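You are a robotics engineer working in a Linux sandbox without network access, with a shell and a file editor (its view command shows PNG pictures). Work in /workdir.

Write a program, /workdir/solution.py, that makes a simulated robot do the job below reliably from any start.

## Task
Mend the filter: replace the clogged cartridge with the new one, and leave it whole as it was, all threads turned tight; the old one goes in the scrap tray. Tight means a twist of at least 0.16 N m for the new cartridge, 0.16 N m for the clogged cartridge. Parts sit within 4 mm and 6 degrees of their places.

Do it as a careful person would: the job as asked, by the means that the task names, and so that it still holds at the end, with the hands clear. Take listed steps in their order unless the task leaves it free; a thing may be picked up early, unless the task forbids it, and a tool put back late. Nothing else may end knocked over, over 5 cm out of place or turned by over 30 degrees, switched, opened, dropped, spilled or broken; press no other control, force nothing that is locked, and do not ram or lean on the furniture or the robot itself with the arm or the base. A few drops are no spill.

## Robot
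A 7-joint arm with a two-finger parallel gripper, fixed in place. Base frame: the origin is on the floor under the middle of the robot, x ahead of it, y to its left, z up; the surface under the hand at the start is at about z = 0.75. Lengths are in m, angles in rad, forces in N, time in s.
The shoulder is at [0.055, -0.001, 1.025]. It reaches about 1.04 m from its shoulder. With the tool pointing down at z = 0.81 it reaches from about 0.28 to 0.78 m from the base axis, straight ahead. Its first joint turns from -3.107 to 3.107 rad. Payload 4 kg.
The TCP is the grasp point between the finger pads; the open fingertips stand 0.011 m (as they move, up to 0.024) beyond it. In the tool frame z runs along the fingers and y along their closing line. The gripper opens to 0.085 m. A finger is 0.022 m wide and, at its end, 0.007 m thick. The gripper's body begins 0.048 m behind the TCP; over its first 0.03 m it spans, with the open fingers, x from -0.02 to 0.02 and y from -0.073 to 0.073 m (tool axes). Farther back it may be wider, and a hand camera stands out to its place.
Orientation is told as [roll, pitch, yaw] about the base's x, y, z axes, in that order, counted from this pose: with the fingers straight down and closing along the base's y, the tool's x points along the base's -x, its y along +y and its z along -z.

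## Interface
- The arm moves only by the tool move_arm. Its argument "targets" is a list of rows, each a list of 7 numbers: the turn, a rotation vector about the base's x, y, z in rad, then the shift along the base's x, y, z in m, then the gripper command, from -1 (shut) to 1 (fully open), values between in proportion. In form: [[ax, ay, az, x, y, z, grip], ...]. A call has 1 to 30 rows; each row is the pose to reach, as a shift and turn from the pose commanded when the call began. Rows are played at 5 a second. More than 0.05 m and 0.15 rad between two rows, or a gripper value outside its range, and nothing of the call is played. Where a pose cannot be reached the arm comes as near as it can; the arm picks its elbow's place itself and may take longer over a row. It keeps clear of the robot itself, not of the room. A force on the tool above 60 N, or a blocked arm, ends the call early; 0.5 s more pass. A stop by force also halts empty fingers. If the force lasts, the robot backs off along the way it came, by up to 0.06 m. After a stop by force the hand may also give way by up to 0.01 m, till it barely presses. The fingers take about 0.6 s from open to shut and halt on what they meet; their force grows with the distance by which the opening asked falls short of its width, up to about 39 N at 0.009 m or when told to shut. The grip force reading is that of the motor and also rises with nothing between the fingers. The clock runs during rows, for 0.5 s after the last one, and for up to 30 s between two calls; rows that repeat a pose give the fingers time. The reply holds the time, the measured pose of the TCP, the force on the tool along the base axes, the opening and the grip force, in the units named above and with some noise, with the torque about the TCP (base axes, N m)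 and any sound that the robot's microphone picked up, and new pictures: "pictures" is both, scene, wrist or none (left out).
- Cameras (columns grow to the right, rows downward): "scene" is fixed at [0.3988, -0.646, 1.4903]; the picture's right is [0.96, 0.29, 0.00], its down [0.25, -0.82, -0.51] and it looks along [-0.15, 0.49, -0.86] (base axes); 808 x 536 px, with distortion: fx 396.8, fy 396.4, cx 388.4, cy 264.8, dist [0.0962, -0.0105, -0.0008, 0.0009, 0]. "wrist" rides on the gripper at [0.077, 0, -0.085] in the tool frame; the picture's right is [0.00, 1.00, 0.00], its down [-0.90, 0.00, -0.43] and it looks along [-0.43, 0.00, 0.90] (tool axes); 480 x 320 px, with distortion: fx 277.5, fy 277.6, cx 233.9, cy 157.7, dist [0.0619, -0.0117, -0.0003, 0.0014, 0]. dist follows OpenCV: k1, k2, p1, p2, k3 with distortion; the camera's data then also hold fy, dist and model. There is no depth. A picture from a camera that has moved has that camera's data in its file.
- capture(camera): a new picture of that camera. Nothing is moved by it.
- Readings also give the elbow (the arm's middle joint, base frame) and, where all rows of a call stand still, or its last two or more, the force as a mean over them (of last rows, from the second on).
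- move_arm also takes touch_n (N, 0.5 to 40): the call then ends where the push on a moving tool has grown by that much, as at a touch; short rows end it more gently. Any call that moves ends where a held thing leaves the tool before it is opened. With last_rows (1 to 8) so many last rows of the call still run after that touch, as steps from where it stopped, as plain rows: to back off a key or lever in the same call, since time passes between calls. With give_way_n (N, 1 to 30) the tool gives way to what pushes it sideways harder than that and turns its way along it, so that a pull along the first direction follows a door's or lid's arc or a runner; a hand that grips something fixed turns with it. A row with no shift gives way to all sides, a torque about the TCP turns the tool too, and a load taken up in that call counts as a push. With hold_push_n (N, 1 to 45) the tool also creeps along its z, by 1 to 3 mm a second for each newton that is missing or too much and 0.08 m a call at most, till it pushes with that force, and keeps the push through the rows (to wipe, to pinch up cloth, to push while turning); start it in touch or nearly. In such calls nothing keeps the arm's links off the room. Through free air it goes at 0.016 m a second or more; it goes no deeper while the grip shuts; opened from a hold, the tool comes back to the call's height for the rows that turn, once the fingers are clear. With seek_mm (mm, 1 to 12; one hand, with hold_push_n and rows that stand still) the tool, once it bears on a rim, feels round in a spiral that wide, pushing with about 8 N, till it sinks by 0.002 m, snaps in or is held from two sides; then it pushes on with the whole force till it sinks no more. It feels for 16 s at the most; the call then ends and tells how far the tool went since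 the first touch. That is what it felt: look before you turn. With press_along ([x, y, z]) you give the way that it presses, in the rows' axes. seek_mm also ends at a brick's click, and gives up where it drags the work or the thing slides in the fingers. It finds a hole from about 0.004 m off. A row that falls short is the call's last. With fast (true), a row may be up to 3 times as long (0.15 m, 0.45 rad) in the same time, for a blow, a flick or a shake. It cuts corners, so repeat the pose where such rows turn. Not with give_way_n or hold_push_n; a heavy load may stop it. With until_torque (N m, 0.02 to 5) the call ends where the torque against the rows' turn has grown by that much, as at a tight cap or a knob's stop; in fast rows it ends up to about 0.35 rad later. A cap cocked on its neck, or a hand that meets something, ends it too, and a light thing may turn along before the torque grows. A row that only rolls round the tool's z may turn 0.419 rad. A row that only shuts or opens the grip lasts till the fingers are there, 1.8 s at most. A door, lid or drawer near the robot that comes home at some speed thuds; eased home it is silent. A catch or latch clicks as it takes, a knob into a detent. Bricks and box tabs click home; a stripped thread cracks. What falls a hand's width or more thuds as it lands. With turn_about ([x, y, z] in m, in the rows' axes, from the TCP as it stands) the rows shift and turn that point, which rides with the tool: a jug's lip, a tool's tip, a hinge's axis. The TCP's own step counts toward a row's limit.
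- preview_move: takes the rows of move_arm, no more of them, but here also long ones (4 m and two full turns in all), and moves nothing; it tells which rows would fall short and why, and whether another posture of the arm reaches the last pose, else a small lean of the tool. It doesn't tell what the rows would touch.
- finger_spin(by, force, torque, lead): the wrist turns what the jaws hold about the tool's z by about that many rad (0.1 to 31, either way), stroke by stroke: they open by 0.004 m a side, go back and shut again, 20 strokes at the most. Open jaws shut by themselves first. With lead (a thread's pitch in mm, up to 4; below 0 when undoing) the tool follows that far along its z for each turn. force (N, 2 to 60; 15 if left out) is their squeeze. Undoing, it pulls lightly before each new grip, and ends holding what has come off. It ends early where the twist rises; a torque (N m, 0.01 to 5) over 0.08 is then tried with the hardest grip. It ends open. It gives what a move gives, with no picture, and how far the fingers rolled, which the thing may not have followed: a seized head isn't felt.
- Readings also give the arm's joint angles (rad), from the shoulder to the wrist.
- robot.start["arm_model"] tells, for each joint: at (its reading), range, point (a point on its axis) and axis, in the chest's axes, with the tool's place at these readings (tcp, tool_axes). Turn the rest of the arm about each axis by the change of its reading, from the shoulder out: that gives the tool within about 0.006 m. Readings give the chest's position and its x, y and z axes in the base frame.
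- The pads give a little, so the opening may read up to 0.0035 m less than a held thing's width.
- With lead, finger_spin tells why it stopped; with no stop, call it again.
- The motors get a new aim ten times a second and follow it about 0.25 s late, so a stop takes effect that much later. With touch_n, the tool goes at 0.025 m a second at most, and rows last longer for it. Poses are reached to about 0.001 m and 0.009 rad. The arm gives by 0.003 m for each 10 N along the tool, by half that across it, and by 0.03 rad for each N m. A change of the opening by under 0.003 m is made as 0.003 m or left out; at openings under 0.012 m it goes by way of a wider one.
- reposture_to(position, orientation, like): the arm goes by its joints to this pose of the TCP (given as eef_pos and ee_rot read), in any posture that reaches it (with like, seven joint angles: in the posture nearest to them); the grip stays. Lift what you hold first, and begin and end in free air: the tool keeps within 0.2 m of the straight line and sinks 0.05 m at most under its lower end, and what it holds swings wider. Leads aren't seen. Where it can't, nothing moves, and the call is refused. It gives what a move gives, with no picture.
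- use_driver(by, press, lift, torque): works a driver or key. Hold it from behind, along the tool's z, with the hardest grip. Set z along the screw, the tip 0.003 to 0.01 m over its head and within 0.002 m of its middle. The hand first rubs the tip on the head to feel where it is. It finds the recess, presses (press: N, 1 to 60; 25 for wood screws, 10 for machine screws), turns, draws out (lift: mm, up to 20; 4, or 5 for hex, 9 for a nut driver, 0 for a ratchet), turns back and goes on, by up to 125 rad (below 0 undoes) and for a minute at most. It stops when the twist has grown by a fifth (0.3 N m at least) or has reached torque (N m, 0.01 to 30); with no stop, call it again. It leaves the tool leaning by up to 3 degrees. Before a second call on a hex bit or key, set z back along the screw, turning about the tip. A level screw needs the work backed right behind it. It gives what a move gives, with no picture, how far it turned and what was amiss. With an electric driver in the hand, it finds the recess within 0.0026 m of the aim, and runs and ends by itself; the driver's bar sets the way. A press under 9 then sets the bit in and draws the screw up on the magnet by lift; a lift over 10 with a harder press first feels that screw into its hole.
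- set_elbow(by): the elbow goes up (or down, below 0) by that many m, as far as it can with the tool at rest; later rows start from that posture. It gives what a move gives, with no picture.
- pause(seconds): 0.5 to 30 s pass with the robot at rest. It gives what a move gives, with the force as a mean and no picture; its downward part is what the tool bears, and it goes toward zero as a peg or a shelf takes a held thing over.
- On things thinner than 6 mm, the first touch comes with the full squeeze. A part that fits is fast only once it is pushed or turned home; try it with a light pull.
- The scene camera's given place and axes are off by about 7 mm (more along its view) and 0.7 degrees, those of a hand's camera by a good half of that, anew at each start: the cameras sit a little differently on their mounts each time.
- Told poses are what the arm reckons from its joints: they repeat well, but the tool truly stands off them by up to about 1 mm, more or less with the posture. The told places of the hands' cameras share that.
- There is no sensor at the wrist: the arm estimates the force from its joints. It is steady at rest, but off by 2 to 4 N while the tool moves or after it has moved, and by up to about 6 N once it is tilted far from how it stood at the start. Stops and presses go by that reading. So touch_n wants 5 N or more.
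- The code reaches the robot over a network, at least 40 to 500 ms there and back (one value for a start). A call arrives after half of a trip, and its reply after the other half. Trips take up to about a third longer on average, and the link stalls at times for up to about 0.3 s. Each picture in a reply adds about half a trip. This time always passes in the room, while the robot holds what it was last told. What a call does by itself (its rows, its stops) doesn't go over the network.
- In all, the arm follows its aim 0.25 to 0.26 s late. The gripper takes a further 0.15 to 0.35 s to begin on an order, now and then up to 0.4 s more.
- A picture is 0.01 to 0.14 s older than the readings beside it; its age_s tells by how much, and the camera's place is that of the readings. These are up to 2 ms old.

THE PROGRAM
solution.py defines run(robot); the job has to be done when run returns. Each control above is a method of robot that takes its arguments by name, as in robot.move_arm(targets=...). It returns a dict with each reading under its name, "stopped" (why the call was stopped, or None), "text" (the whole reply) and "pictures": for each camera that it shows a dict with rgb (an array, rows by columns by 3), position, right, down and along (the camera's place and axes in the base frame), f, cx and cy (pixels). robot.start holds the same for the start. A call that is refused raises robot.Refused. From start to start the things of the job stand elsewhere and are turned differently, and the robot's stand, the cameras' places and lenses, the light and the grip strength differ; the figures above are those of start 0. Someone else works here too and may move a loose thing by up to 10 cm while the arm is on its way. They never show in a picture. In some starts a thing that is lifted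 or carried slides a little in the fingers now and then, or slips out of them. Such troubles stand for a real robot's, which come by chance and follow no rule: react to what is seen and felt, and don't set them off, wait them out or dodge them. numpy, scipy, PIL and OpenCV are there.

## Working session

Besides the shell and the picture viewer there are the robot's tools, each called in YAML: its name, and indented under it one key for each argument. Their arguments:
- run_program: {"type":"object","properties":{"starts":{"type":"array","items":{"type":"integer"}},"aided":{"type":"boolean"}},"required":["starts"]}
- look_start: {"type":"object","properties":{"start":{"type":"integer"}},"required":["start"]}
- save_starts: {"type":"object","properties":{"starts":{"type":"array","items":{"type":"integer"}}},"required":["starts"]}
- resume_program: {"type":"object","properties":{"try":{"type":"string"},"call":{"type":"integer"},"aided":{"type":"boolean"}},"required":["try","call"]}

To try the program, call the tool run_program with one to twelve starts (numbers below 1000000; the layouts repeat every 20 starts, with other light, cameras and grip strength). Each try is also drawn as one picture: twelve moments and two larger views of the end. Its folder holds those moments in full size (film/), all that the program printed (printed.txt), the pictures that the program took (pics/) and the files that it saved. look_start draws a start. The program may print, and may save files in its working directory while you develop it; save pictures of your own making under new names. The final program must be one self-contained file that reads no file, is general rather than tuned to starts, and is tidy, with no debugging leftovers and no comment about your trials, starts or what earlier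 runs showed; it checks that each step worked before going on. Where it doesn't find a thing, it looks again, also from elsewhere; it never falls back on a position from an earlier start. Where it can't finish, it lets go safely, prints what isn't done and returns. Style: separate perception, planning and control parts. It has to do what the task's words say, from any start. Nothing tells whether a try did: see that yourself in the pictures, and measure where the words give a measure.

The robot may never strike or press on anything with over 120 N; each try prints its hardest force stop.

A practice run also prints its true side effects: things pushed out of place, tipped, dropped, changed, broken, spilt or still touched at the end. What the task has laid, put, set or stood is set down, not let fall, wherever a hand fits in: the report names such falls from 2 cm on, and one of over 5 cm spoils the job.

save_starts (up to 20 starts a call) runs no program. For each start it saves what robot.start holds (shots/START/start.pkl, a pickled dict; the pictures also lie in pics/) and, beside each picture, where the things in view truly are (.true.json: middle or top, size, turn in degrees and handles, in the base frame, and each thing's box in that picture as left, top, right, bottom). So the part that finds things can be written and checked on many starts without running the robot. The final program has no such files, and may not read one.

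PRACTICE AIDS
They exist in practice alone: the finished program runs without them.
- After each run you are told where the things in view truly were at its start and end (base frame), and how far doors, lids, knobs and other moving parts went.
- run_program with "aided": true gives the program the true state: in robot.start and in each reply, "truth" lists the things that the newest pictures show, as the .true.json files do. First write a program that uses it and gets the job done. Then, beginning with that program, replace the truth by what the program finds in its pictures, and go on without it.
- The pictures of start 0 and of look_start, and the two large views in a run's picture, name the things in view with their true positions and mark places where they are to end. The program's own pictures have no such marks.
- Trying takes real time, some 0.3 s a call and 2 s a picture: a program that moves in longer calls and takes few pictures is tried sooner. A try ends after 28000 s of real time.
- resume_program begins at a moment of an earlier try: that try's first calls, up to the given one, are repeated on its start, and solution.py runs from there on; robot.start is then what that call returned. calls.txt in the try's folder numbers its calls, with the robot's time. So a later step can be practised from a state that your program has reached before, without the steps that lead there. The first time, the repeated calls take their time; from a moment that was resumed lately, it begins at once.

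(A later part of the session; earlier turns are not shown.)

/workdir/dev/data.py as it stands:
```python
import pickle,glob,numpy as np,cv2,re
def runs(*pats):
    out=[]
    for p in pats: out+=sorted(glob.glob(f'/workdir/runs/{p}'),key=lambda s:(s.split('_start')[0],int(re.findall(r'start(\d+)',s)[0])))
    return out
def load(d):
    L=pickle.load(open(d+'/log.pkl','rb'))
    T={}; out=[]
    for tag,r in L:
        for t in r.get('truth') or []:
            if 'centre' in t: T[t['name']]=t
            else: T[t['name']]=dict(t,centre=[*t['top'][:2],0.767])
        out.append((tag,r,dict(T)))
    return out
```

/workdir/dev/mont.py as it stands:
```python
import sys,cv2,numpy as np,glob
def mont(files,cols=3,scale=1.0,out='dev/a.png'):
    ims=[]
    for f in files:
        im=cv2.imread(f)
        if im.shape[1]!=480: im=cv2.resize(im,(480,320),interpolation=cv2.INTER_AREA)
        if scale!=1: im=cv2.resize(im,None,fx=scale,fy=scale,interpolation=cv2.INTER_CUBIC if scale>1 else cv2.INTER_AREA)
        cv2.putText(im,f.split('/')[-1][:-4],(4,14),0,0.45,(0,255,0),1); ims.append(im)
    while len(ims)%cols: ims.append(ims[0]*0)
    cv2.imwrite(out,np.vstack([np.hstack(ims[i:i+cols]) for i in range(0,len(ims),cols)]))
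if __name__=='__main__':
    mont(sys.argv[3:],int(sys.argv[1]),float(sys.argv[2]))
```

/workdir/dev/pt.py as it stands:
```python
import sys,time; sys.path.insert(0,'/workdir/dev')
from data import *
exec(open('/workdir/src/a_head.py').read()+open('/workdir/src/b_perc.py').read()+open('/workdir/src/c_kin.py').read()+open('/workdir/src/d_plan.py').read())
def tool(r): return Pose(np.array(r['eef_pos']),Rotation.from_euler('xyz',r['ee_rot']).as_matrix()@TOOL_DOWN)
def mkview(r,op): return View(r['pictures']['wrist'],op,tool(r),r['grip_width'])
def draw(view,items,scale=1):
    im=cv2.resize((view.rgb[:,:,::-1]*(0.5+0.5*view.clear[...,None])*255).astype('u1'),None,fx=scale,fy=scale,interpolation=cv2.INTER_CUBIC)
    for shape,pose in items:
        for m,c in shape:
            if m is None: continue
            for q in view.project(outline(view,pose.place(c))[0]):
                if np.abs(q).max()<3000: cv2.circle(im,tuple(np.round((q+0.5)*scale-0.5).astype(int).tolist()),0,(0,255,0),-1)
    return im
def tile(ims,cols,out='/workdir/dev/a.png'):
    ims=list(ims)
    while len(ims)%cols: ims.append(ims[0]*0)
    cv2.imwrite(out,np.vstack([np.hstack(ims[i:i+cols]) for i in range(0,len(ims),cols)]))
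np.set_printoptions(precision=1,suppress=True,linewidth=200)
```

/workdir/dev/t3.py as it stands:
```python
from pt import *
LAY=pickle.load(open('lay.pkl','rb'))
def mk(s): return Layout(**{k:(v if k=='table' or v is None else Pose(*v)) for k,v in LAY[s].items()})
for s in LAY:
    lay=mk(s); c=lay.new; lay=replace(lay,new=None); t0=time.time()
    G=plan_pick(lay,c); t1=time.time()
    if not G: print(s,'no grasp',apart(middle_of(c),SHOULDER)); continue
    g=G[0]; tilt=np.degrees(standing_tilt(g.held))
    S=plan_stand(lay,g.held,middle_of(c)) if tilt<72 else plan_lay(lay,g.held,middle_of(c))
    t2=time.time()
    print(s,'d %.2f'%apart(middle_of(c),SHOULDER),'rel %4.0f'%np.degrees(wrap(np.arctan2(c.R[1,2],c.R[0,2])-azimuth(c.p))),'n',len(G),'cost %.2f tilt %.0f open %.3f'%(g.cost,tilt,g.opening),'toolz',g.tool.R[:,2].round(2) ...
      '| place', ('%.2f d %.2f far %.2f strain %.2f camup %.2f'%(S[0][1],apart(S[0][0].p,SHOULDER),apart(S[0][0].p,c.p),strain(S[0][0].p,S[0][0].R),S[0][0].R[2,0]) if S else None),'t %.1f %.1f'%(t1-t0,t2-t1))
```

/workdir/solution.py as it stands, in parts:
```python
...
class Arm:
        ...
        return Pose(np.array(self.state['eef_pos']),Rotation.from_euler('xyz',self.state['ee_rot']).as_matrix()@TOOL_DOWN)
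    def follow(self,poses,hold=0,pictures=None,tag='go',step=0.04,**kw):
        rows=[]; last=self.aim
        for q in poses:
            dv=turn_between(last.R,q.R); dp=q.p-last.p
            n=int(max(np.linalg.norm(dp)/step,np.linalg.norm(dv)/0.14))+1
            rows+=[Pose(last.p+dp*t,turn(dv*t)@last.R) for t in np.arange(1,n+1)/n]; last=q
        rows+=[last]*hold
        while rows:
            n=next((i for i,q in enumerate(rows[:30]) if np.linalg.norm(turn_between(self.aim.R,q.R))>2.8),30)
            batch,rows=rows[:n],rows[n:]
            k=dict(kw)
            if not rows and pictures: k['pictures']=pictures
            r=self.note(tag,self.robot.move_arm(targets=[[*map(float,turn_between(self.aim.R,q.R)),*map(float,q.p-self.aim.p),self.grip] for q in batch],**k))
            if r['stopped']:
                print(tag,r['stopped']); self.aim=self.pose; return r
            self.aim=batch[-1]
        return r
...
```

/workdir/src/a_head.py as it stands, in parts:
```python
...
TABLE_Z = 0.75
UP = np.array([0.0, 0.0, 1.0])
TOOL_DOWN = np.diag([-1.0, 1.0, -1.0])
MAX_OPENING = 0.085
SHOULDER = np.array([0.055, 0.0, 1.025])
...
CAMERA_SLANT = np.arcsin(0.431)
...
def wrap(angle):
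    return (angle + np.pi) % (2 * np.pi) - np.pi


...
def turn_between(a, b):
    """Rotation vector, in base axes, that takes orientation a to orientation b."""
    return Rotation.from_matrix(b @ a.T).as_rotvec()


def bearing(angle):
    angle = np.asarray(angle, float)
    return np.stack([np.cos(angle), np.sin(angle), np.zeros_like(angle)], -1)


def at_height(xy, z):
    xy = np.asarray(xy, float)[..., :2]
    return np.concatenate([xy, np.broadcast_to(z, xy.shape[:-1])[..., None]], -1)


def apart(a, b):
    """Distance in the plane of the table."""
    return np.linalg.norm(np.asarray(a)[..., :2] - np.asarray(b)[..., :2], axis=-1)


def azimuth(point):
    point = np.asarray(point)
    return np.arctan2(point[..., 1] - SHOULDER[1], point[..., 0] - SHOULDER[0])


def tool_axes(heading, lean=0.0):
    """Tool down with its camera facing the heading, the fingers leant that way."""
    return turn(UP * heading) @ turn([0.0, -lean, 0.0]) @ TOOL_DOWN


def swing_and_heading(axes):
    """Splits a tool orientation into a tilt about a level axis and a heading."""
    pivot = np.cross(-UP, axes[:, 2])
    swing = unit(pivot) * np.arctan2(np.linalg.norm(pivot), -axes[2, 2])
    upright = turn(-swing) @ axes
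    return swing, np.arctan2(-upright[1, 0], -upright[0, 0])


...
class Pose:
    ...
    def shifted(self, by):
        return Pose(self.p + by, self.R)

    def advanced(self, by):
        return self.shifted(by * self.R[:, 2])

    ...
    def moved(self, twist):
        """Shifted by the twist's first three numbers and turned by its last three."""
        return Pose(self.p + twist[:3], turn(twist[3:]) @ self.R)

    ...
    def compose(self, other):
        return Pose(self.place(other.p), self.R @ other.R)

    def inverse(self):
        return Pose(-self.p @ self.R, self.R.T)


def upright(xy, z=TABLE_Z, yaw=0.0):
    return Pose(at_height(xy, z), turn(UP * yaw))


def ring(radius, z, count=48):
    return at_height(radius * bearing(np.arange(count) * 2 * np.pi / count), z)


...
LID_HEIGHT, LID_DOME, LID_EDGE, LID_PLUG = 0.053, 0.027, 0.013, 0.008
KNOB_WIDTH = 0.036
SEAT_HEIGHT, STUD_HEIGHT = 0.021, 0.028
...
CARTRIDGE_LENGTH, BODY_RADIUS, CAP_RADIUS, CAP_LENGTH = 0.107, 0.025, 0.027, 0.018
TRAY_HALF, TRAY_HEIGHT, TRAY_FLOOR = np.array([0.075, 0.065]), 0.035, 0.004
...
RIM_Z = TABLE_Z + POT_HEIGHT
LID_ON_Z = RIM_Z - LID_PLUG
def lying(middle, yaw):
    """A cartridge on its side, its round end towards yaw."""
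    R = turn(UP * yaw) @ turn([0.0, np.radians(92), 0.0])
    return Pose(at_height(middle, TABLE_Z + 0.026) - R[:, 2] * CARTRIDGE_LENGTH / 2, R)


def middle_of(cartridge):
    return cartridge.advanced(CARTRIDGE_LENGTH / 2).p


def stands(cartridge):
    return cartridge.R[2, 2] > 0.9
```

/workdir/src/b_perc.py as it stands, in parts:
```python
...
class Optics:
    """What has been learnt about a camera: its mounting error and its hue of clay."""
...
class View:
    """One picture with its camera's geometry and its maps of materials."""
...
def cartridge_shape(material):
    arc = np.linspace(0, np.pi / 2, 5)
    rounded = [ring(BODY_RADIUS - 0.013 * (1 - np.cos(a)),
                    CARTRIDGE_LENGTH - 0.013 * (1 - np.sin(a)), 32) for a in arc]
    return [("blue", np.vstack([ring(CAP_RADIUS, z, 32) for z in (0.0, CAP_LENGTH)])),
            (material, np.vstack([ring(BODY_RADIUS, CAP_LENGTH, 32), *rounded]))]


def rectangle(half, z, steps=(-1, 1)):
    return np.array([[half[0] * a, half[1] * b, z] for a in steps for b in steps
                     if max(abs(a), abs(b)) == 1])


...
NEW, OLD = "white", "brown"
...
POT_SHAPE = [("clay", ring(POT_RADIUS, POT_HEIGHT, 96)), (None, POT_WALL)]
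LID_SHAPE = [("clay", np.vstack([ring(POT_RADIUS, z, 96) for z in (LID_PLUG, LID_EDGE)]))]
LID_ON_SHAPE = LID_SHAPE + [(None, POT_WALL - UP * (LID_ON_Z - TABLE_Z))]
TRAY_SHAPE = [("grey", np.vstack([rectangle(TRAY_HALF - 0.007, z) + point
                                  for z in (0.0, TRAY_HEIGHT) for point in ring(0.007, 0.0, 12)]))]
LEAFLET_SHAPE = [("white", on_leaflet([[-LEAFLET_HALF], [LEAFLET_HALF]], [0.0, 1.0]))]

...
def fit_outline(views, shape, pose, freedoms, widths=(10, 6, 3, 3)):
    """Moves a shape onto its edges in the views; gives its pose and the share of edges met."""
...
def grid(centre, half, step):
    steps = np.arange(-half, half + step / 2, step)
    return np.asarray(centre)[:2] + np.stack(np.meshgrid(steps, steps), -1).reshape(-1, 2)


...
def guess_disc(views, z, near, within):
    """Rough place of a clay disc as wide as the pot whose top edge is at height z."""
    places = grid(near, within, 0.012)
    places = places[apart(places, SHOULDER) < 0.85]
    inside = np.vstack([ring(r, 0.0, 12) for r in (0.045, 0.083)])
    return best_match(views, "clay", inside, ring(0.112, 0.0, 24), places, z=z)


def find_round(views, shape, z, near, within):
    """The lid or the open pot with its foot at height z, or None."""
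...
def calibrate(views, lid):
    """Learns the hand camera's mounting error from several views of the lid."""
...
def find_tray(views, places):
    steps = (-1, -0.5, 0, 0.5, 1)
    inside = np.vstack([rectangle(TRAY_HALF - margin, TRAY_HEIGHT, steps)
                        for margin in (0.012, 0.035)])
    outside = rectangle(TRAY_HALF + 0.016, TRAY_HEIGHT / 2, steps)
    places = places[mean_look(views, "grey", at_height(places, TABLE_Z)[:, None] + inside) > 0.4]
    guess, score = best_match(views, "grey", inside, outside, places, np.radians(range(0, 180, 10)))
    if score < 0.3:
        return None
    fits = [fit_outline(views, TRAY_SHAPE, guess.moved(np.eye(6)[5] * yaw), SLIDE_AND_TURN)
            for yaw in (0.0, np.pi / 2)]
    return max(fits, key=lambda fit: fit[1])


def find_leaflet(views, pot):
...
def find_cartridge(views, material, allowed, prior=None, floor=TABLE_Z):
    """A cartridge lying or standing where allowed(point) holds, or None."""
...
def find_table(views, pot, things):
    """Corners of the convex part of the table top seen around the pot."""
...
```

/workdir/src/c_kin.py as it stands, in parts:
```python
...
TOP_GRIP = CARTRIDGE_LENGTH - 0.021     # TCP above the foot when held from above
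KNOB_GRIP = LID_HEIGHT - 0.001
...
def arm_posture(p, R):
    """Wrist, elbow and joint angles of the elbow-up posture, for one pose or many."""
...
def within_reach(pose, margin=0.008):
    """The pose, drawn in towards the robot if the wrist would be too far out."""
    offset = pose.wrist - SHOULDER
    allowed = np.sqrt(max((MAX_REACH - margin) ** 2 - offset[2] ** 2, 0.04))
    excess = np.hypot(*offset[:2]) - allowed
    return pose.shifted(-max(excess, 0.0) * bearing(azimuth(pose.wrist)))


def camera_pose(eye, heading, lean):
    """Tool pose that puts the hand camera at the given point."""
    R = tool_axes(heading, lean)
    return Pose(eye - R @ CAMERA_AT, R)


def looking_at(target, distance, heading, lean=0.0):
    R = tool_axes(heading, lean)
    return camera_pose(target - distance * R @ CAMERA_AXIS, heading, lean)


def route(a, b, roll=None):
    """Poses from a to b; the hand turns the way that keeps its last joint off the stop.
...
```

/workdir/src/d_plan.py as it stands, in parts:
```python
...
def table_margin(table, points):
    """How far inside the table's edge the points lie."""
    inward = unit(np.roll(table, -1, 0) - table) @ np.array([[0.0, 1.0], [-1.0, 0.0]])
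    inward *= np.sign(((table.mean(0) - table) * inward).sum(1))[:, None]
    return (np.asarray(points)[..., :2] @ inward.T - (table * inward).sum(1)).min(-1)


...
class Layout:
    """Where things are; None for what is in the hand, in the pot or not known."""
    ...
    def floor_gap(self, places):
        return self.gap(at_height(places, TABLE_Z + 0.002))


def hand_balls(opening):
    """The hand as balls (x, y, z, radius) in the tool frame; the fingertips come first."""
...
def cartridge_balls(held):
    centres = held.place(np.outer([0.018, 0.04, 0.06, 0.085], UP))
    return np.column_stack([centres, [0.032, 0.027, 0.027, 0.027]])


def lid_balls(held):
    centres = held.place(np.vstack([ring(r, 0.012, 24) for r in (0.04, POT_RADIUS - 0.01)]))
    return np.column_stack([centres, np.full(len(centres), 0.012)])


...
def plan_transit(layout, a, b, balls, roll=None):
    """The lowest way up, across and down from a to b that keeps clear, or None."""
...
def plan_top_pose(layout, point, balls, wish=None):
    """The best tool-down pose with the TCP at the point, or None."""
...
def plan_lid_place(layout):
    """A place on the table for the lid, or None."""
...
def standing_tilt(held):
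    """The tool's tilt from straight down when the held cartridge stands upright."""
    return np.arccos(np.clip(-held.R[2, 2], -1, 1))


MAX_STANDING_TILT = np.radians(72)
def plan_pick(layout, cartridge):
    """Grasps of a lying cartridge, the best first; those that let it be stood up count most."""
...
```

View /workdir/dev/a.png

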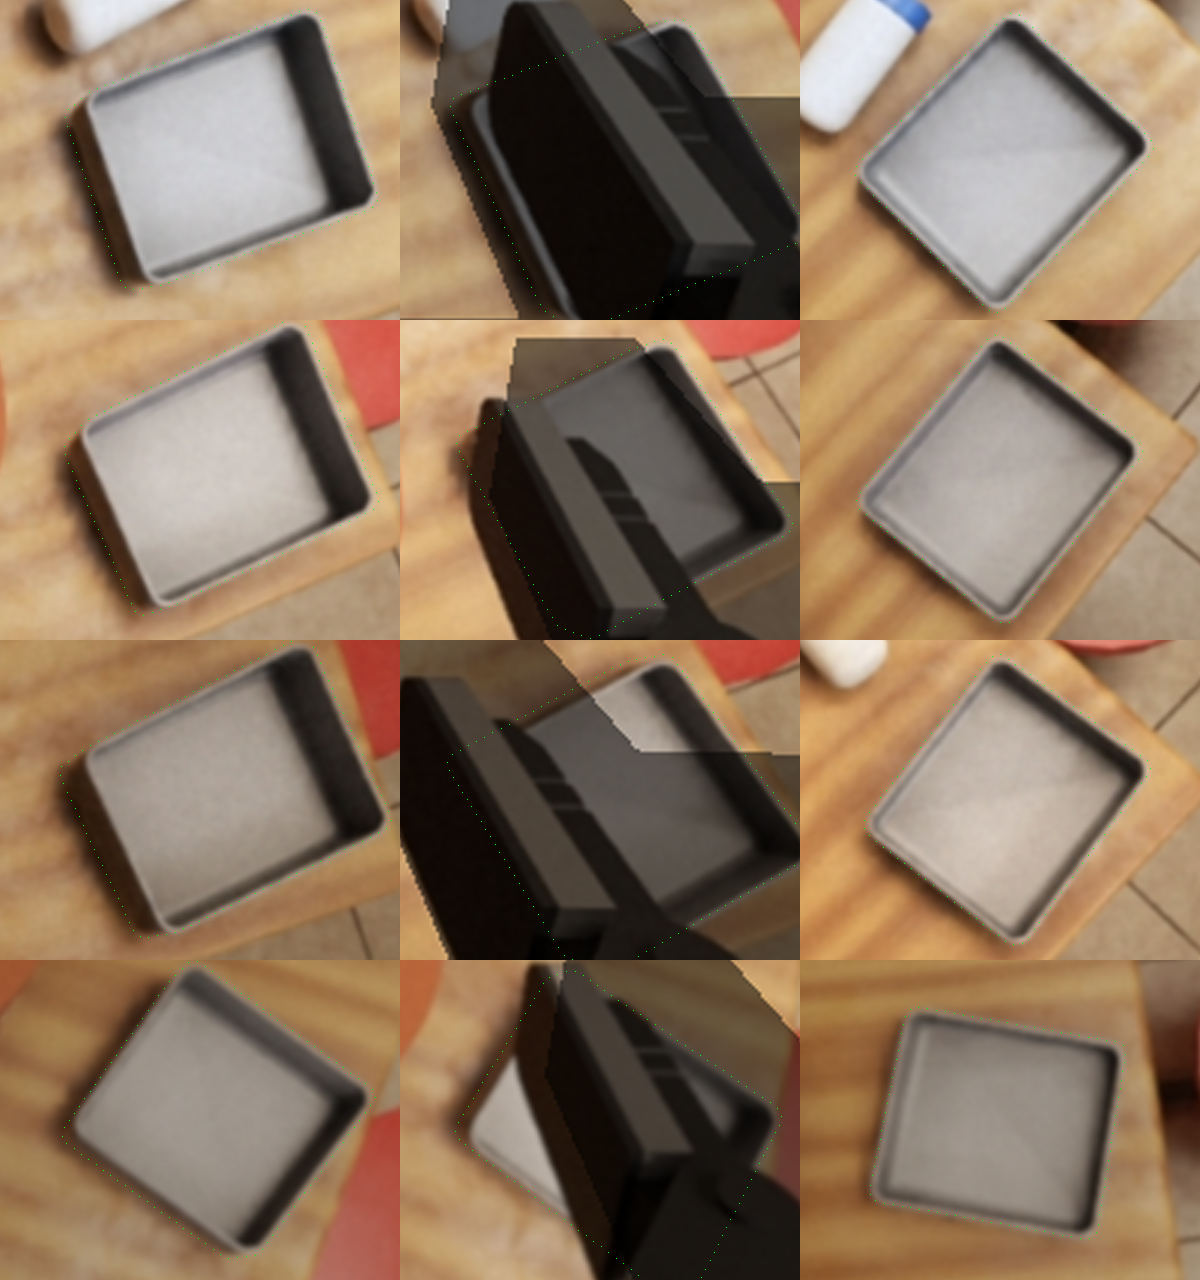

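```bash
cd /workdir && python - <<'EOF'
s=open('src/b_perc.py').read()
old=s[s.index('TRAY_SHAPE = '):s.index('LEAFLET_SHAPE =')]
new='''TRAY_SHAPE = [("grey", np.vstack([rectangle(TRAY_HALF - 0.008, TRAY_HEIGHT) + point
                                  for point in ring(0.008, 0.0, 12)]))]
'''
s=s.replace(old,new)
s=s.replace("outside = rectangle(TRAY_HALF + 0.016, TRAY_HEIGHT / 2, steps)","outside = rectangle(TRAY_HALF + 0.012, TRAY_HEIGHT, steps)")
open('src/b_perc.py','w').write(s)
EOF
cd dev && python t1.py | cut -d'|' -f1,3 && python t3.py | head -8
```

```text
start20 lid 0.86 0.95 [-0.5 -0.6] | tray 0.66 [ 2.2 -0.7] 2 
start21 lid 0.95 0.98 [ 0.5 -0.1] | tray 0.66 [-0.8  2.1] -0 
start22 lid 0.99 0.97 [-1.1  0.4] | tray 0.81 [-0.6  3.2] -0 
start23 lid 0.93 0.99 [-1.5  0.2] | tray 0.67 [-2.6  3.6] 1 
start24 lid 0.99 0.95 [-0.1  0.7] | tray 0.65 [0.5 1.2] -1 
start25 lid 0.78 0.95 [0.3 1. ] | tray 0.70 [0.3 3.4] -2 
start26 lid 1.00 0.99 [0.1 0.9] | tray 0.83 [2.  3.6] -0 
start27 lid 0.57 0.92 [-0.3  1. ] | tray 0.73 [1.8 3.1] 0 
start28 lid 1.00 0.98 [1.2 0.5] | tray 0.70 [5.4 0.2] 2 
start29 lid 1.00 0.99 [1.2 0.3] | tray 0.69 [0.7 2.1] -0 
start30 lid 1.00 0.98 [-0.2 -0.3] | tray 0.72 [1.7 0. ] 2 
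start31 lid 1.00 0.97 [-0.1 -0.1] | tray 0.71 [-1.   2.3] -1 
_start2 lid 0.99 0.96 [-0.4  1.3] | tray 0.72 [-3.1  3.7] -1 
_start7 lid 0.96 0.96 [-0.7 -0.9] | tray 0.74 [ 0.5 -0.3] 0 
_start8 lid 1.00 0.99 [ 1.5 -1.1] | tray 0.67 [ 6.4 -1.1] -0 
_start9 lid 0.99 0.96 [0.7 0.9] | tray 0.68 [0.2 2.7] -1 
start32 lid 1.00 0.98 [1.1 1. ] | tray 0.59 [0.5 2.9] 0 
start33 lid 0.90 0.97 [-0.4  0.7] | tray 0.67 [0.6 0.9] 1 
start34 lid 0.97 0.98 [-0.1 -0.9] | tray 0.69 [-1.6 -1. ] 0 
start35 lid 1.00 0.97 [-1.8  0. ] | tray 0.84 [0.4 1.3] 1 
start36 lid 1.00 0.98 [-1.5 -1.2] | tray 0.74 [-1.6  2.7] 0 
start37 lid 1.00 0.97 [-1.4  1.3] | tray 0.61 [-1.5  2. ] 1 
start38 lid 0.98 0.96 [ 0.3 -0.6] | tray 0.75 [0.2 0.1] 0 
start39 lid 0.98 0.98 [-0.7 -0.7] | tray 0.73 [-0.7  0.5] -1 
[-0.   0.2  0.5 -0.6  1.  -0.6] [2.6 1.9 5.  4.  3.2 3.5]
20 d 0.66 rel  140 n 529 cost 4.56 tilt 82 open 0.064 toolz [-0.31, 0.01, -0.95] h 0.034 camup 0.17 | place 0.17 d 0.69 far 0.11 strain 0.10 camup 0.17 t 0.4 0.1
21 d 0.86 rel -107 n 298 cost 2.49 tilt 52 open 0.076 toolz [0.57, -0.42, -0.71] h 0.037 camup 0.60 | place 1.10 d 0.45 far 0.44 strain 0.00 camup -0.79 t 0.4 0.0
22 d 0.75 rel -148 n 1011 cost 0.38 tilt 60 open 0.072 toolz [0.53, -0.05, -0.84] h 0.028 camup 0.54 | place 0.32 d 0.51 far 0.29 strain 0.00 camup -0.86 t 0.4 0.0
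23 d 0.73 rel  -79 n 951 cost 1.69 tilt 59 open 0.064 toolz [0.62, 0.03, -0.78] h 0.038 camup -0.50 | place 2.24 d 0.41 far 0.37 strain 0.92 camup 0.86 t 0.4 0.0
24 d 0.77 rel -176 n 753 cost 0.81 tilt 59 open 0.064 toolz [0.34, -0.47, -0.81] h 0.034 camup 0.52 | place 1.57 d 0.38 far 0.48 strain 0.00 camup -0.86 t 0.4 0.0
25 d 0.77 rel  -60 n 644 cost 2.93 tilt 112 open 0.072 toolz [-0.1, -0.35, -0.93] h 0.031 camup 0.34 | place 1.79 d 0.44 far 0.40 strain 0.00 camup 0.34 t 0.4 0.1
26 d 0.68 rel   -9 n 1168 cost 2.59 tilt 97 open 0.072 toolz [0.01, -0.09, -1.0] h 0.028 camup 0.09 | place 0.02 d 0.65 far 0.03 strain 0.00 camup 0.09 t 0.4 0.2
27 d 0.76 rel   65 n 970 cost 2.92 tilt 112 open 0.072 toolz [0.22, -0.29, -0.93] h 0.031 camup 0.34 | place 0.57 d 0.65 far 0.55 strain 0.00 camup 0.34 t 0.4 0.1
```

```bash
cd /workdir/dev && df -h /workdir | tail -1 && du -sh ../runs && cat > t5.py <<'EOF'
from pt import *
import json
for s in range(20):
    r=pickle.load(open(f'/workdir/shots/{s}/start.pkl','rb'))
    T={}
    for f in glob.glob(f'/workdir/shots/{s}/pics/*.true.json'):
        j=json.load(open(f)); j=j if isinstance(j,list) else j.get('things',j)
        for t in j: T[t['name']]=t
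    lid=T.get('clay filter lid') or T.get('clay filter pot')
    print(s,np.round(r['eef_pos'],3).tolist(),np.round(r['ee_rot'],2).tolist(),r['chest position'],'az0 %.0f'%np.degrees(azimuth(np.array(r['eef_pos']))),'pot %.0f d %.2f'%(np.degrees(azimuth(np.array(lid['centre']))),apart(lid['centre'],SHOULDER)) if lid else '', 'J7 %.2f'%r['joint angles'][6], r['arm_model']['joints'][1]['point'] if 'joints' in r['arm_model'] else '')
EOF
python t5.py; python mont.py 2 1.5 ../runs/007_start2[0-3]/pics/002_wrist.png 2>&1 | tail -1; ls a.png dev/a.png 2>&1
```

```text
/dev/vda        252G  1.8G   80G   3% /
361M	../runs
0 [0.148, -0.347, 1.12] [-0.0, -0.0, 0.0] [0.0001, -0.0, 1.0245] az0 -75 pot -64 d 0.57 J7 -1.81 
1 [0.449, -0.097, 1.061] [-0.0, 0.0, 0.0] [-0.0, 0.0, 1.0248] az0 -14 pot -53 d 0.61 J7 -2.26 
2 [0.175, -0.426, 1.078] [0.0, 0.0, 0.0] [0.0, -0.0003, 1.0248] az0 -74 pot -20 d 0.58 J7 -1.72 
3 [0.175, -0.333, 1.138] [0.0, 0.0, 0.0] [-0.0, 0.0, 1.0246] az0 -70 pot -59 d 0.57 J7 -1.90 
4 [0.44, -0.264, 1.057] [0.0, 0.0, 0.0] [-0.0001, 0.0001, 1.0248] az0 -34 pot -70 d 0.56 J7 -2.37 
5 [-0.005, -0.376, 1.158] [0.0, 0.0, 0.0] [-0.0, 0.0, 1.0247] az0 -99 pot -56 d 0.59 J7 -1.33 
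6 [0.362, -0.284, 1.115] [0.0, 0.0, 0.0] [0.0001, -0.0001, 1.0247] az0 -43 pot -52 d 0.51 J7 -2.28 
7 [-0.04, -0.374, 1.146] [-0.0, -0.0, 0.0] [-0.0003, 0.0001, 1.0249] az0 -104 pot -71 d 0.62 J7 -1.26 
8 [0.125, -0.355, 1.108] [0.0, 0.0, 0.0] [0.0, 0.0001, 1.0248] az0 -79 pot -58 d 0.44 J7 -1.75 
9 [0.374, -0.267, 1.123] [0.0, 0.0, 0.0] [-0.0001, 0.0002, 1.0249] az0 -40 pot -55 d 0.51 J7 -2.38 
10 [0.458, -0.039, 1.091] [0.0, 0.0, 0.0] [-0.0001, -0.0, 1.025] az0 -6 pot -46 d 0.43 J7 -2.39 
11 [0.219, -0.404, 1.077] [0.0, 0.0, 0.0] [0.0, 0.0001, 1.0247] az0 -68 pot -63 d 0.42 J7 -1.94 
12 [0.301, -0.348, 1.095] [0.0, 0.0, 0.0] [0.0, 0.0002, 1.0248] az0 -55 pot -58 d 0.60 J7 -2.12 
13 [0.448, -0.309, 1.091] [0.0, 0.0, 0.0] [-0.0, 0.0, 1.0247] az0 -38 pot -57 d 0.53 J7 -2.34 
14 [0.376, 0.022, 1.131] [0.0, 0.0, 0.0] [0.0001, 0.0001, 1.0246] az0 4 pot 40 d 0.64 J7 -2.52 
15 [0.09, -0.365, 1.093] [0.0, 0.0, 0.0] [0.0001, -0.0002, 1.0248] az0 -85 pot -67 d 0.55 J7 -1.65 
16 [0.453, -0.074, 1.097] [0.0, 0.0, 0.0] [-0.0001, 0.0, 1.0248] az0 -11 pot -49 d 0.56 J7 -2.33 
17 [0.252, -0.279, 1.138] [0.0, -0.0, 0.0] [-0.0001, 0.0001, 1.0247] az0 -55 pot -12 d 0.45 J7 -2.17 
18 [0.448, -0.103, 1.115] [0.0, 0.0, 0.0] [0.0002, 0.0, 1.0249] az0 -15 pot -55 d 0.62 J7 -2.75 
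19 [0.41, -0.358, 1.084] [-0.0, 0.0, 0.0] [-0.0001, 0.0001, 1.0249] az0 -45 pot -60 d 0.50 J7 -2.23 
ls: cannot access 'dev/a.png': No such file or directory
a.png
```

```bash
cd /workdir && cat > src/e_arm.py <<'EOF'


# =============================================================================
# Control
# =============================================================================

class Trouble(Exception):
    """A step did not go as planned."""


def in_steps(start, poses, step):
    """The way through the poses, in steps short enough for one row each."""
    rows = []
    for pose in poses:
        shift, spin = pose.p - start.p, turn_between(start.R, pose.R)
        count = int(max(np.linalg.norm(shift) / step, np.linalg.norm(spin) / 0.135)) + 1
        rows += [start.moved(np.append(shift, spin) * (i + 1) / count) for i in range(count)]
        start = pose
    return rows


class Arm:
    """The robot's controls in terms of poses and openings."""

    def __init__(self, robot):
        self.robot, self.reading = robot, robot.start
        self.asked = MAX_OPENING

    @property
    def pose(self):
        R = Rotation.from_euler("xyz", self.reading["ee_rot"]).as_matrix() @ TOOL_DOWN
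        return Pose(np.array(self.reading["eef_pos"], float), R)

    @property
    def width(self):
        return self.reading["grip_width"]

    @property
    def roll(self):
        return self.reading["joint angles"][6]

    def is_at(self, pose, near=0.003):
        here = self.pose
        return (np.linalg.norm(here.p - pose.p) < near
                and np.linalg.norm(turn_between(here.R, pose.R)) < 10 * near)

    def holds(self, width):
        return self.asked == 0.0 and width - 0.005 < self.width < width + 0.007

    def rows(self, poses):
        start, grip = self.pose, 2 * self.asked / MAX_OPENING - 1
        return np.array([[*turn_between(start.R, pose.R), *(pose.p - start.p), grip]
                         for pose in poses]).tolist()

    def play(self, poses, **options):
        self.reading = self.robot.move_arm(targets=self.rows(poses), **options)
        return self.reading["stopped"]

    def follow(self, poses, step=0.035, **options):
        """Runs through the poses; gives the reason if the arm stopped on the way."""
        while poses:
            rows = in_steps(self.pose, poses, step)
            turns = [np.linalg.norm(turn_between(self.pose.R, row.R)) for row in rows[:28]]
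            count = next((i for i, angle in enumerate(turns) if angle > 2.8), len(turns))
            stop = self.play(rows[:count] + [rows[count - 1]] * 2, **options)
            if stop:
                return stop
            poses = rows[count:]
        return None

    def move(self, poses, step=0.035):
        stop = self.follow(poses, step)
        if not stop and not self.is_at(poses[-1]):
            stop = self.follow(poses[-1:], 0.01)
        if stop or not self.is_at(poses[-1], 0.006):
            raise Trouble(f"the arm did not get where it was sent ({stop or 'out of reach'})")

    def feel_towards(self, goal, touch=6.0, step=0.004):
        """Moves straight at the goal until it touches; tells whether it did."""
        return self.follow([goal], step, touch_n=touch) is not None

    def set_opening(self, opening):
        self.asked = opening
        self.play([self.pose] * 3)

    def reposture(self, pose):
        self.reading = self.robot.reposture_to(
            position=pose.p.tolist(),
            orientation=Rotation.from_matrix(pose.R @ TOOL_DOWN).as_euler("xyz").tolist(),
            like=arm_posture(pose.p, pose.R)[3].tolist())

    def spin(self, **options):
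        """Turns what the fingers hold; gives the reason if that ended early."""
        self.reading = self.robot.finger_spin(**options)
        self.asked = 0.0 if self.width < 2 * BODY_RADIUS + 0.003 else min(self.width, MAX_OPENING)
        return self.reading["stopped"]

    def picture(self):
        return self.robot.capture(camera="wrist")["pictures"]["wrist"]
EOF
cat > src/f_job.py <<'EOF'


OVERVIEWS = ((0.0, 0.40, 0.05), (0.38, 0.52, -0.05), (0.0, 0.55, -0.3), (-0.45, 0.55, -0.15))


def overview(direction, aside=0.0, radius=0.40, lean=0.05):
    eye = at_height(SHOULDER + radius * bearing(direction + aside), 1.33)
    return within_reach(camera_pose(eye, direction + aside + np.pi, lean - CAMERA_SLANT))


class Job:
    def __init__(self, robot):
        self.arm, self.start = Arm(robot), robot.start
        self.optics, self.layout = Optics(np.zeros(6)), Layout()
        self.load = np.zeros((0, 4))

    # ---- moving and looking

    def balls(self):
        return np.vstack([hand_balls(self.arm.width), self.load])

    def travel(self, goal):
        path = plan_transit(self.layout, self.arm.pose, goal, self.balls(), self.arm.roll)
        if path is None:
            raise Trouble("there is no clear way for the arm")
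        self.arm.move(path)

    def look(self):
        return View(self.arm.picture(), self.optics, self.arm.pose, self.arm.width)

    def look_from(self, pose):
        self.travel(pose)
        return self.look()

    def find_filter(self):
        scene = View(self.start["pictures"]["scene"], Optics(np.zeros(6)))
        guess, _ = guess_disc([scene], LID_ON_Z + LID_EDGE, self.arm.pose.p, 0.7)
        directions = azimuth(self.arm.pose.p) + np.array([0.0, 0.7, -0.7, 1.4, -1.4])
        for direction in ([azimuth(guess.p)] if guess else []) + list(directions):
            self.arm.reposture(overview(direction))
            self.arm.move([overview(direction)])
            found = find_round([self.look()], LID_ON_SHAPE, LID_ON_Z,
                               SHOULDER + 0.53 * bearing(direction), 0.4)
            if found and found[1] > 0.4:
                return found[0]
        raise Trouble("the filter is nowhere to be seen")

    def survey(self):
        lid = self.find_filter()
        direction = azimuth(lid.p)
        poses = [overview(direction, *o) for o in OVERVIEWS]
        poses += [within_reach(looking_at(lid.p + UP * LID_DOME, 0.21, direction + np.pi + side))
                  for side in (1.6, -1.6)]
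        shots = []
        for pose in poses:
            self.arm.move(route(self.arm.pose, pose, self.arm.roll))
            shots.append((self.arm.picture(), self.optics, self.arm.pose, self.arm.width))
        lid, support = calibrate([View(*shot) for shot in shots], lid)
        views = [View(*shot) for shot in shots[:len(OVERVIEWS)]]
        pot = upright(lid.p)
        leaflet, _ = find_leaflet(views, pot)
        table = find_table(views, pot, [np.vstack([lid.place(LID_SHAPE[0][1]), pot.place(ring(0.08, 0))]),
                                        leaflet.place(LEAFLET_SHAPE[0][1])])
        self.layout = layout = Layout(table, pot, lid, None, leaflet)
        places = grid(pot.p, 0.5, 0.012)
        places = places[(table_margin(table, places) > 0.02) & (layout.floor_gap(places) > 0.04)]
        layout.tray, _ = find_tray(views, places)
        layout.new, _, _ = find_cartridge(views, NEW, lambda p: apart(p, pot.p) < 0.55)

    def spot_new(self):
        view = self.look()
        known = self.layout.new
        found = find_cartridge([view], NEW, lambda p: apart(p, middle_of(known)) < 0.2, known)
        note('spot', found and found[1:], cart=found and found[0])
        if not found or found[1] < 0.5 or found[2] < 0.35:
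            raise Trouble("the new cartridge is not where it was")
        self.layout.new = found[0]
        return known, found[0]

    def pick_lying(self):
        arm, layout = self.arm, self.layout
        for _ in range(4):
            planned = layout.new
            grasps = plan_pick(replace(layout, new=None), planned)
            if not grasps:
                raise Trouble("no grasp")
            grasp = grasps[0]
            note('grasp', grasp.cost, np.degrees(standing_tilt(grasp.held)), grasp.opening)
            arm.set_opening(grasp.opening)
            self.travel(grasp.tool.advanced(-0.07))
            self.spot_new()
            change = layout.new.compose(planned.inverse())
            tool = change.compose(grasp.tool)
            if np.linalg.norm(tool.p - grasp.tool.p) < 0.006 and np.linalg.norm(turn_between(tool.R, grasp.tool.R)) < 0.06:
                break
        arm.move([tool.advanced(-0.06), tool.advanced(-0.035)], 0.015)
        touched = arm.feel_towards(tool, 8)
        note('touched', touched, arm.pose.p - tool.p)
        arm.set_opening(0.0)
        if not arm.holds(2 * BODY_RADIUS):
            raise Trouble("missed")
        layout.new = None
        arm.move([arm.pose.shifted(UP * 0.012)], 0.006)
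        held = self.measure_held(grasp.held)
        return held

    def measure_held(self, held):
        view, tool = self.look(), self.arm.pose
        x, y, z = tool.R.T
        freedoms = np.array([[*x, 0, 0, 0], [*z, 0, 0, 0], [*y, 0, 0, 0], [0, 0, 0, *y]])
        pose, support = fit_outline([view], cartridge_shape(NEW), tool.compose(held), freedoms, (20, 12, 6, 3))
        note('held', support, cart=pose, before=tool.compose(held))
        held = tool.inverse().compose(pose) if support > 0.5 else held
        self.load = cartridge_balls(held)
        return held

    def set_down(self, goal):
        arm = self.arm
        self.travel(goal.shifted(UP * 0.015))
        touched = arm.feel_towards(goal.shifted(-UP * 0.008), 5, 0.002)
        note('down', touched, arm.pose.p - goal.p)

    def stand_new(self):
        arm, layout = self.arm, self.layout
        for _ in range(3):
            if stands(layout.new):
                return
            near = middle_of(layout.new)
            held = self.pick_lying()
            plan = plan_stand if standing_tilt(held) < MAX_STANDING_TILT + 0.05 else plan_lay
            goal = plan(layout, held, near)[0][0]
            self.set_down(goal)
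            layout.new = arm.pose.compose(held)
            if plan is plan_stand:
                layout.new = upright(layout.new.p)
            else:
                layout.new = lying(middle_of(layout.new), np.arctan2(*layout.new.R[1::-1, 2]))
            arm.set_opening(0.072)
            self.load = np.zeros((0, 4))
            arm.move([arm.pose.advanced(-0.06)], 0.015)
            self.spot_new()

    def grip_from_above(self, point, width, wish=None):
        arm = self.arm
        tool = Pose(point, arm.pose.R)
        arm.move([tool.shifted(UP * 0.04)], 0.02)
        touched = arm.feel_towards(tool, 8)
        note('touched', touched, arm.pose.p - tool.p)
        arm.set_opening(0.0)
        if not arm.holds(width):
            raise Trouble("missed")

    def hover(self, point, rise, wish=None):
        pose = plan_top_pose(self.layout, point + UP * rise, hand_balls(MAX_OPENING), wish)
        if self.arm.asked != MAX_OPENING:
            self.arm.set_opening(MAX_OPENING)
        return self.look_from(pose)

    def lift_lid(self, shape, wish):
        layout, arm = self.layout, self.arm
        view = self.hover(layout.lid.p + UP * KNOB_GRIP, 0.09, wish)
        lid, support = find_round([view], shape, layout.lid.p[2], layout.lid.p, 0.15)
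        note('lid', support, lid=lid)
        self.grip_from_above(lid.p + UP * KNOB_GRIP, KNOB_WIDTH)
        held = arm.pose.inverse().compose(lid)
        layout.lid = None
        arm.move([arm.pose.shifted(UP * 0.025)], 0.008)
        self.look()
        self.load = lid_balls(held)
        return held

    def open_filter(self):
        layout, arm = self.layout, self.arm
        place = plan_lid_place(layout)
        self.lid_heading = azimuth(layout.pot.p) + wrap(azimuth(place.p) - azimuth(layout.pot.p)) / 2 + np.pi
        held = self.lift_lid(LID_ON_SHAPE, self.lid_heading)
        self.lid_heading = swing_and_heading(arm.pose.R)[1]
        R = tool_axes(self.lid_heading)
        self.set_down(Pose(place.p - R @ held.p, R))
        layout.lid = upright(arm.pose.compose(held).p)
        arm.set_opening(MAX_OPENING)
        self.load = np.zeros((0, 4))
        arm.move([arm.pose.shifted(UP * 0.09)], 0.02)
        self.look()

    def remove_old(self):
        layout, arm = self.layout, self.arm
        view = self.hover(layout.pot.p + UP * (SEAT_HEIGHT + TOP_GRIP), 0.15)
        pot, support = find_round([view], POT_SHAPE, TABLE_Z, layout.pot.p, 0.12)
        note('pot', support, pot=pot)
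        layout.pot = pot
        self.grip_from_above(pot.p + UP * (SEAT_HEIGHT + TOP_GRIP + 0.004), 2 * BODY_RADIUS)
        self.look()
        for _ in range(5):
            stop = arm.spin(by=-31, force=30, lead=-1.5)
            note('spin', arm.reading['fingers rolled'], stop, arm.pose.p, arm.pose.R[:, 2])
            if stop and "come off" in stop:
                break
        held = arm.pose.inverse().compose(upright(pot.p, arm.pose.p[2] - TOP_GRIP - 0.004))
        self.look()
        arm.move([arm.pose.shifted(UP * 0.15)], 0.02)
        self.load = cartridge_balls(held)
        goal = plan_top_pose(layout, at_height(layout.tray.p, TABLE_Z + TRAY_FLOOR + held.p[2] + 0.08), self.balls())
        self.look_from(goal)
        arm.move([goal.shifted(-UP * 0.065)], 0.02)
        touched = arm.feel_towards(goal.shifted(-UP * 0.09), 5, 0.002)
        note('down', touched, arm.pose.p - goal.p)
        layout.old = upright(arm.pose.p, TABLE_Z + TRAY_FLOOR)
        arm.set_opening(MAX_OPENING)
        self.load = np.zeros((0, 4))
        arm.move([arm.pose.shifted(UP * 0.1)], 0.02)
        self.look()

    def fit_new(self):
        layout, arm = self.layout, self.arm
        view = self.hover(layout.pot.p + UP * (SEAT_HEIGHT + TOP_GRIP), 0.09)
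        self.hover(layout.new.p + UP * TOP_GRIP, 0.08)
        self.spot_new()
        new = layout.new
        self.grip_from_above(new.p + UP * TOP_GRIP, 2 * BODY_RADIUS)
        held = arm.pose.inverse().compose(new)
        layout.new = None
        arm.move([arm.pose.shifted(UP * 0.015)], 0.008)
        held = self.measure_held(held)
        above = plan_top_pose(layout, at_height(layout.pot.p, RIM_Z + 0.03 + TOP_GRIP), self.balls())
        self.look_from(above)
        goal = Pose(layout.pot.p + UP * SEAT_HEIGHT - above.R @ held.p, above.R)
        arm.move([goal.shifted(UP * 0.05)], 0.02)
        self.look()
        arm.move([goal.shifted(UP * 0.025)], 0.01)
        self.look()
        touched = arm.feel_towards(goal.shifted(-UP * 0.003), 5, 0.002)
        note('stud', touched, arm.pose.p - goal.p)
        self.look()
        self.screw(goal)

    def screw(self, goal):
        arm = self.arm
        for _ in range(4):
            stop = arm.spin(by=31, force=30, lead=1.5, torque=0.25)
            note('spin', arm.reading['fingers rolled'], arm.reading['text'].split('\n')[:2], stop, arm.pose.p - goal.p)
            self.look()
            if stop:
                break
        arm.set_opening(MAX_OPENING)
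        arm.move([arm.pose.shifted(UP * 0.15)], 0.02)
        self.look()

    def close_filter(self):
        layout, arm = self.layout, self.arm
        held = self.lift_lid(LID_SHAPE, self.lid_heading)
        R = arm.pose.R
        goal = Pose(at_height(layout.pot.p, LID_ON_Z) - R @ held.p, R)
        self.travel(goal.shifted(UP * 0.025))
        self.look()
        touched = arm.feel_towards(goal.shifted(-UP * 0.008), 8, 0.002)
        note('down', touched, arm.pose.p - goal.p)
        arm.set_opening(MAX_OPENING)
        self.load = np.zeros((0, 4))
        arm.move([arm.pose.shifted(UP * 0.12)], 0.02)
        self.look()


def run(robot):
    job = Job(robot)
    try:
        job.survey()
        job.stand_new()
        job.open_filter()
        job.remove_old()
        job.fit_new()
        job.close_filter()
    except Trouble as t:
        print("Not done:", t)
EOF
cat > dev/suffix.py <<'EOF'


# ---- development logging
import pickle, sys, time
LOG = []; TRUTH = {}; CALLS = [0]
def _tag():
    f, names = sys._getframe(2), []
    while f:
        if f.f_code.co_name not in ('run', '_run', 'play', 'follow', '<module>', 'picture', 'call') and f.f_globals is globals(): names.append(f.f_code.co_name)
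        f = f.f_back
    return '/'.join(names[::-1])
def _fmt(v):
    if isinstance(v, np.ndarray): return str(np.round(v * 1e3, 1).tolist()).replace(' ', '')
    if isinstance(v, (float, np.floating)): return '%.3g' % v
    if isinstance(v, tuple): return ' '.join(map(_fmt, v))
    return str(v)
NOTES = []
def note(tag, *a, **k):
    s = [_fmt(v) for v in a]
    for key, pose in k.items():
        name = {'cart': 'new cartridge', 'before': 'new cartridge', 'lid': 'clay filter lid', 'pot': 'clay filter pot', 'tray': 'scrap tray', 'old': 'clogged cartridge'}[key]
        t = TRUTH.get(name)
        if pose is not None and t and 'centre' in t:
            p = middle_of(pose) if 'cartridge' in name else pose.p
            s.append(key + '_err' + _fmt((p - t['centre'])[:3 if 'cartridge' in name else 2]))
            if 'cartridge' in name: s.append('tilt %.0f/%.0f' % (np.degrees(np.arccos(pose.R[2, 2])), t['tilt']))
    NOTES.append('%d %s %s' % (CALLS[0], tag, ' '.join(s)))
class Logged:
    def __init__(self, robot):
        self._r, self.start, self.Refused = robot, robot.start, robot.Refused
        self._keep('start', 'start', {}, robot.start)
    def _keep(self, tag, name, kw, r):
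        for t in r.get('truth') or []: TRUTH[t['name']] = t
        r = dict(r)
        r['pictures'] = {c: dict(p, rgb=cv2.imencode('.png', np.asarray(p['rgb']), [cv2.IMWRITE_PNG_COMPRESSION, 1])[1]) for c, p in (r.get('pictures') or {}).items()}
        LOG.append((tag, name, kw, r))
    def __getattr__(self, name):
        def call(**kw):
            r = getattr(self._r, name)(**kw); CALLS[0] += 1
            self._keep(_tag(), name, kw, r)
            return r
        return call
_run = run
def run(robot):
    try:
        _run(Logged(robot))
    except Exception:
        import traceback; print(traceback.format_exc()[-900:])
    finally:
        pickle.dump(LOG, open('log2.pkl', 'wb'))
        open('notes.txt', 'w').write('\n'.join(NOTES) + '\n')
EOF
cat > dev/build.sh <<'EOF'
#!/bin/bash
cd /workdir
cat src/a_head.py src/b_perc.py src/c_kin.py src/d_plan.py src/e_arm.py src/f_job.py > solution.py
if [ "$1" != "final" ]; then cat "$@" dev/suffix.py >> solution.py; fi
python -c "import ast;ast.parse(open('solution.py').read())" && wc -l solution.py
EOF
chmod +x dev/build.sh; dev/build.sh /dev/null
```

```text
1355 solution.py
```

run_program:
  starts: [8]
  aided: true

```text
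start 8: the program ran to its end; ended at 66 s after 30 calls; force stops 0; side effects: none; picture: runs/009_start8/film.png
truly, at the start (base frame, m): clay filter pot middle [0.285, -0.373, 0.82], turned 176.0 degrees; clay filter lid middle [0.285, -0.373, 0.908], turned 176.0 degrees; new cartridge middle [0.176, -0.59, 0.776], turned 20.0 degrees; scrap tray top [0.026, -0.477, 0.754], turned -127.0 degrees; scrap tray middle [0.026, -0.477, 0.767], turned -127.0 degrees
truly, at the end (base frame, m): clay filter pot middle [0.285, -0.373, 0.82], turned 176.0 degrees; clay filter lid middle [0.285, -0.373, 0.908], turned 176.0 degrees; new cartridge middle [0.467, -0.373, 0.803], turned 76.0 degrees; scrap tray top [0.026, -0.477, 0.754], turned -127.0 degrees; leaflet middle [0.515, -0.615, 0.883], turned -127.0 degrees
Not done: the new cartridge is not where it was
```

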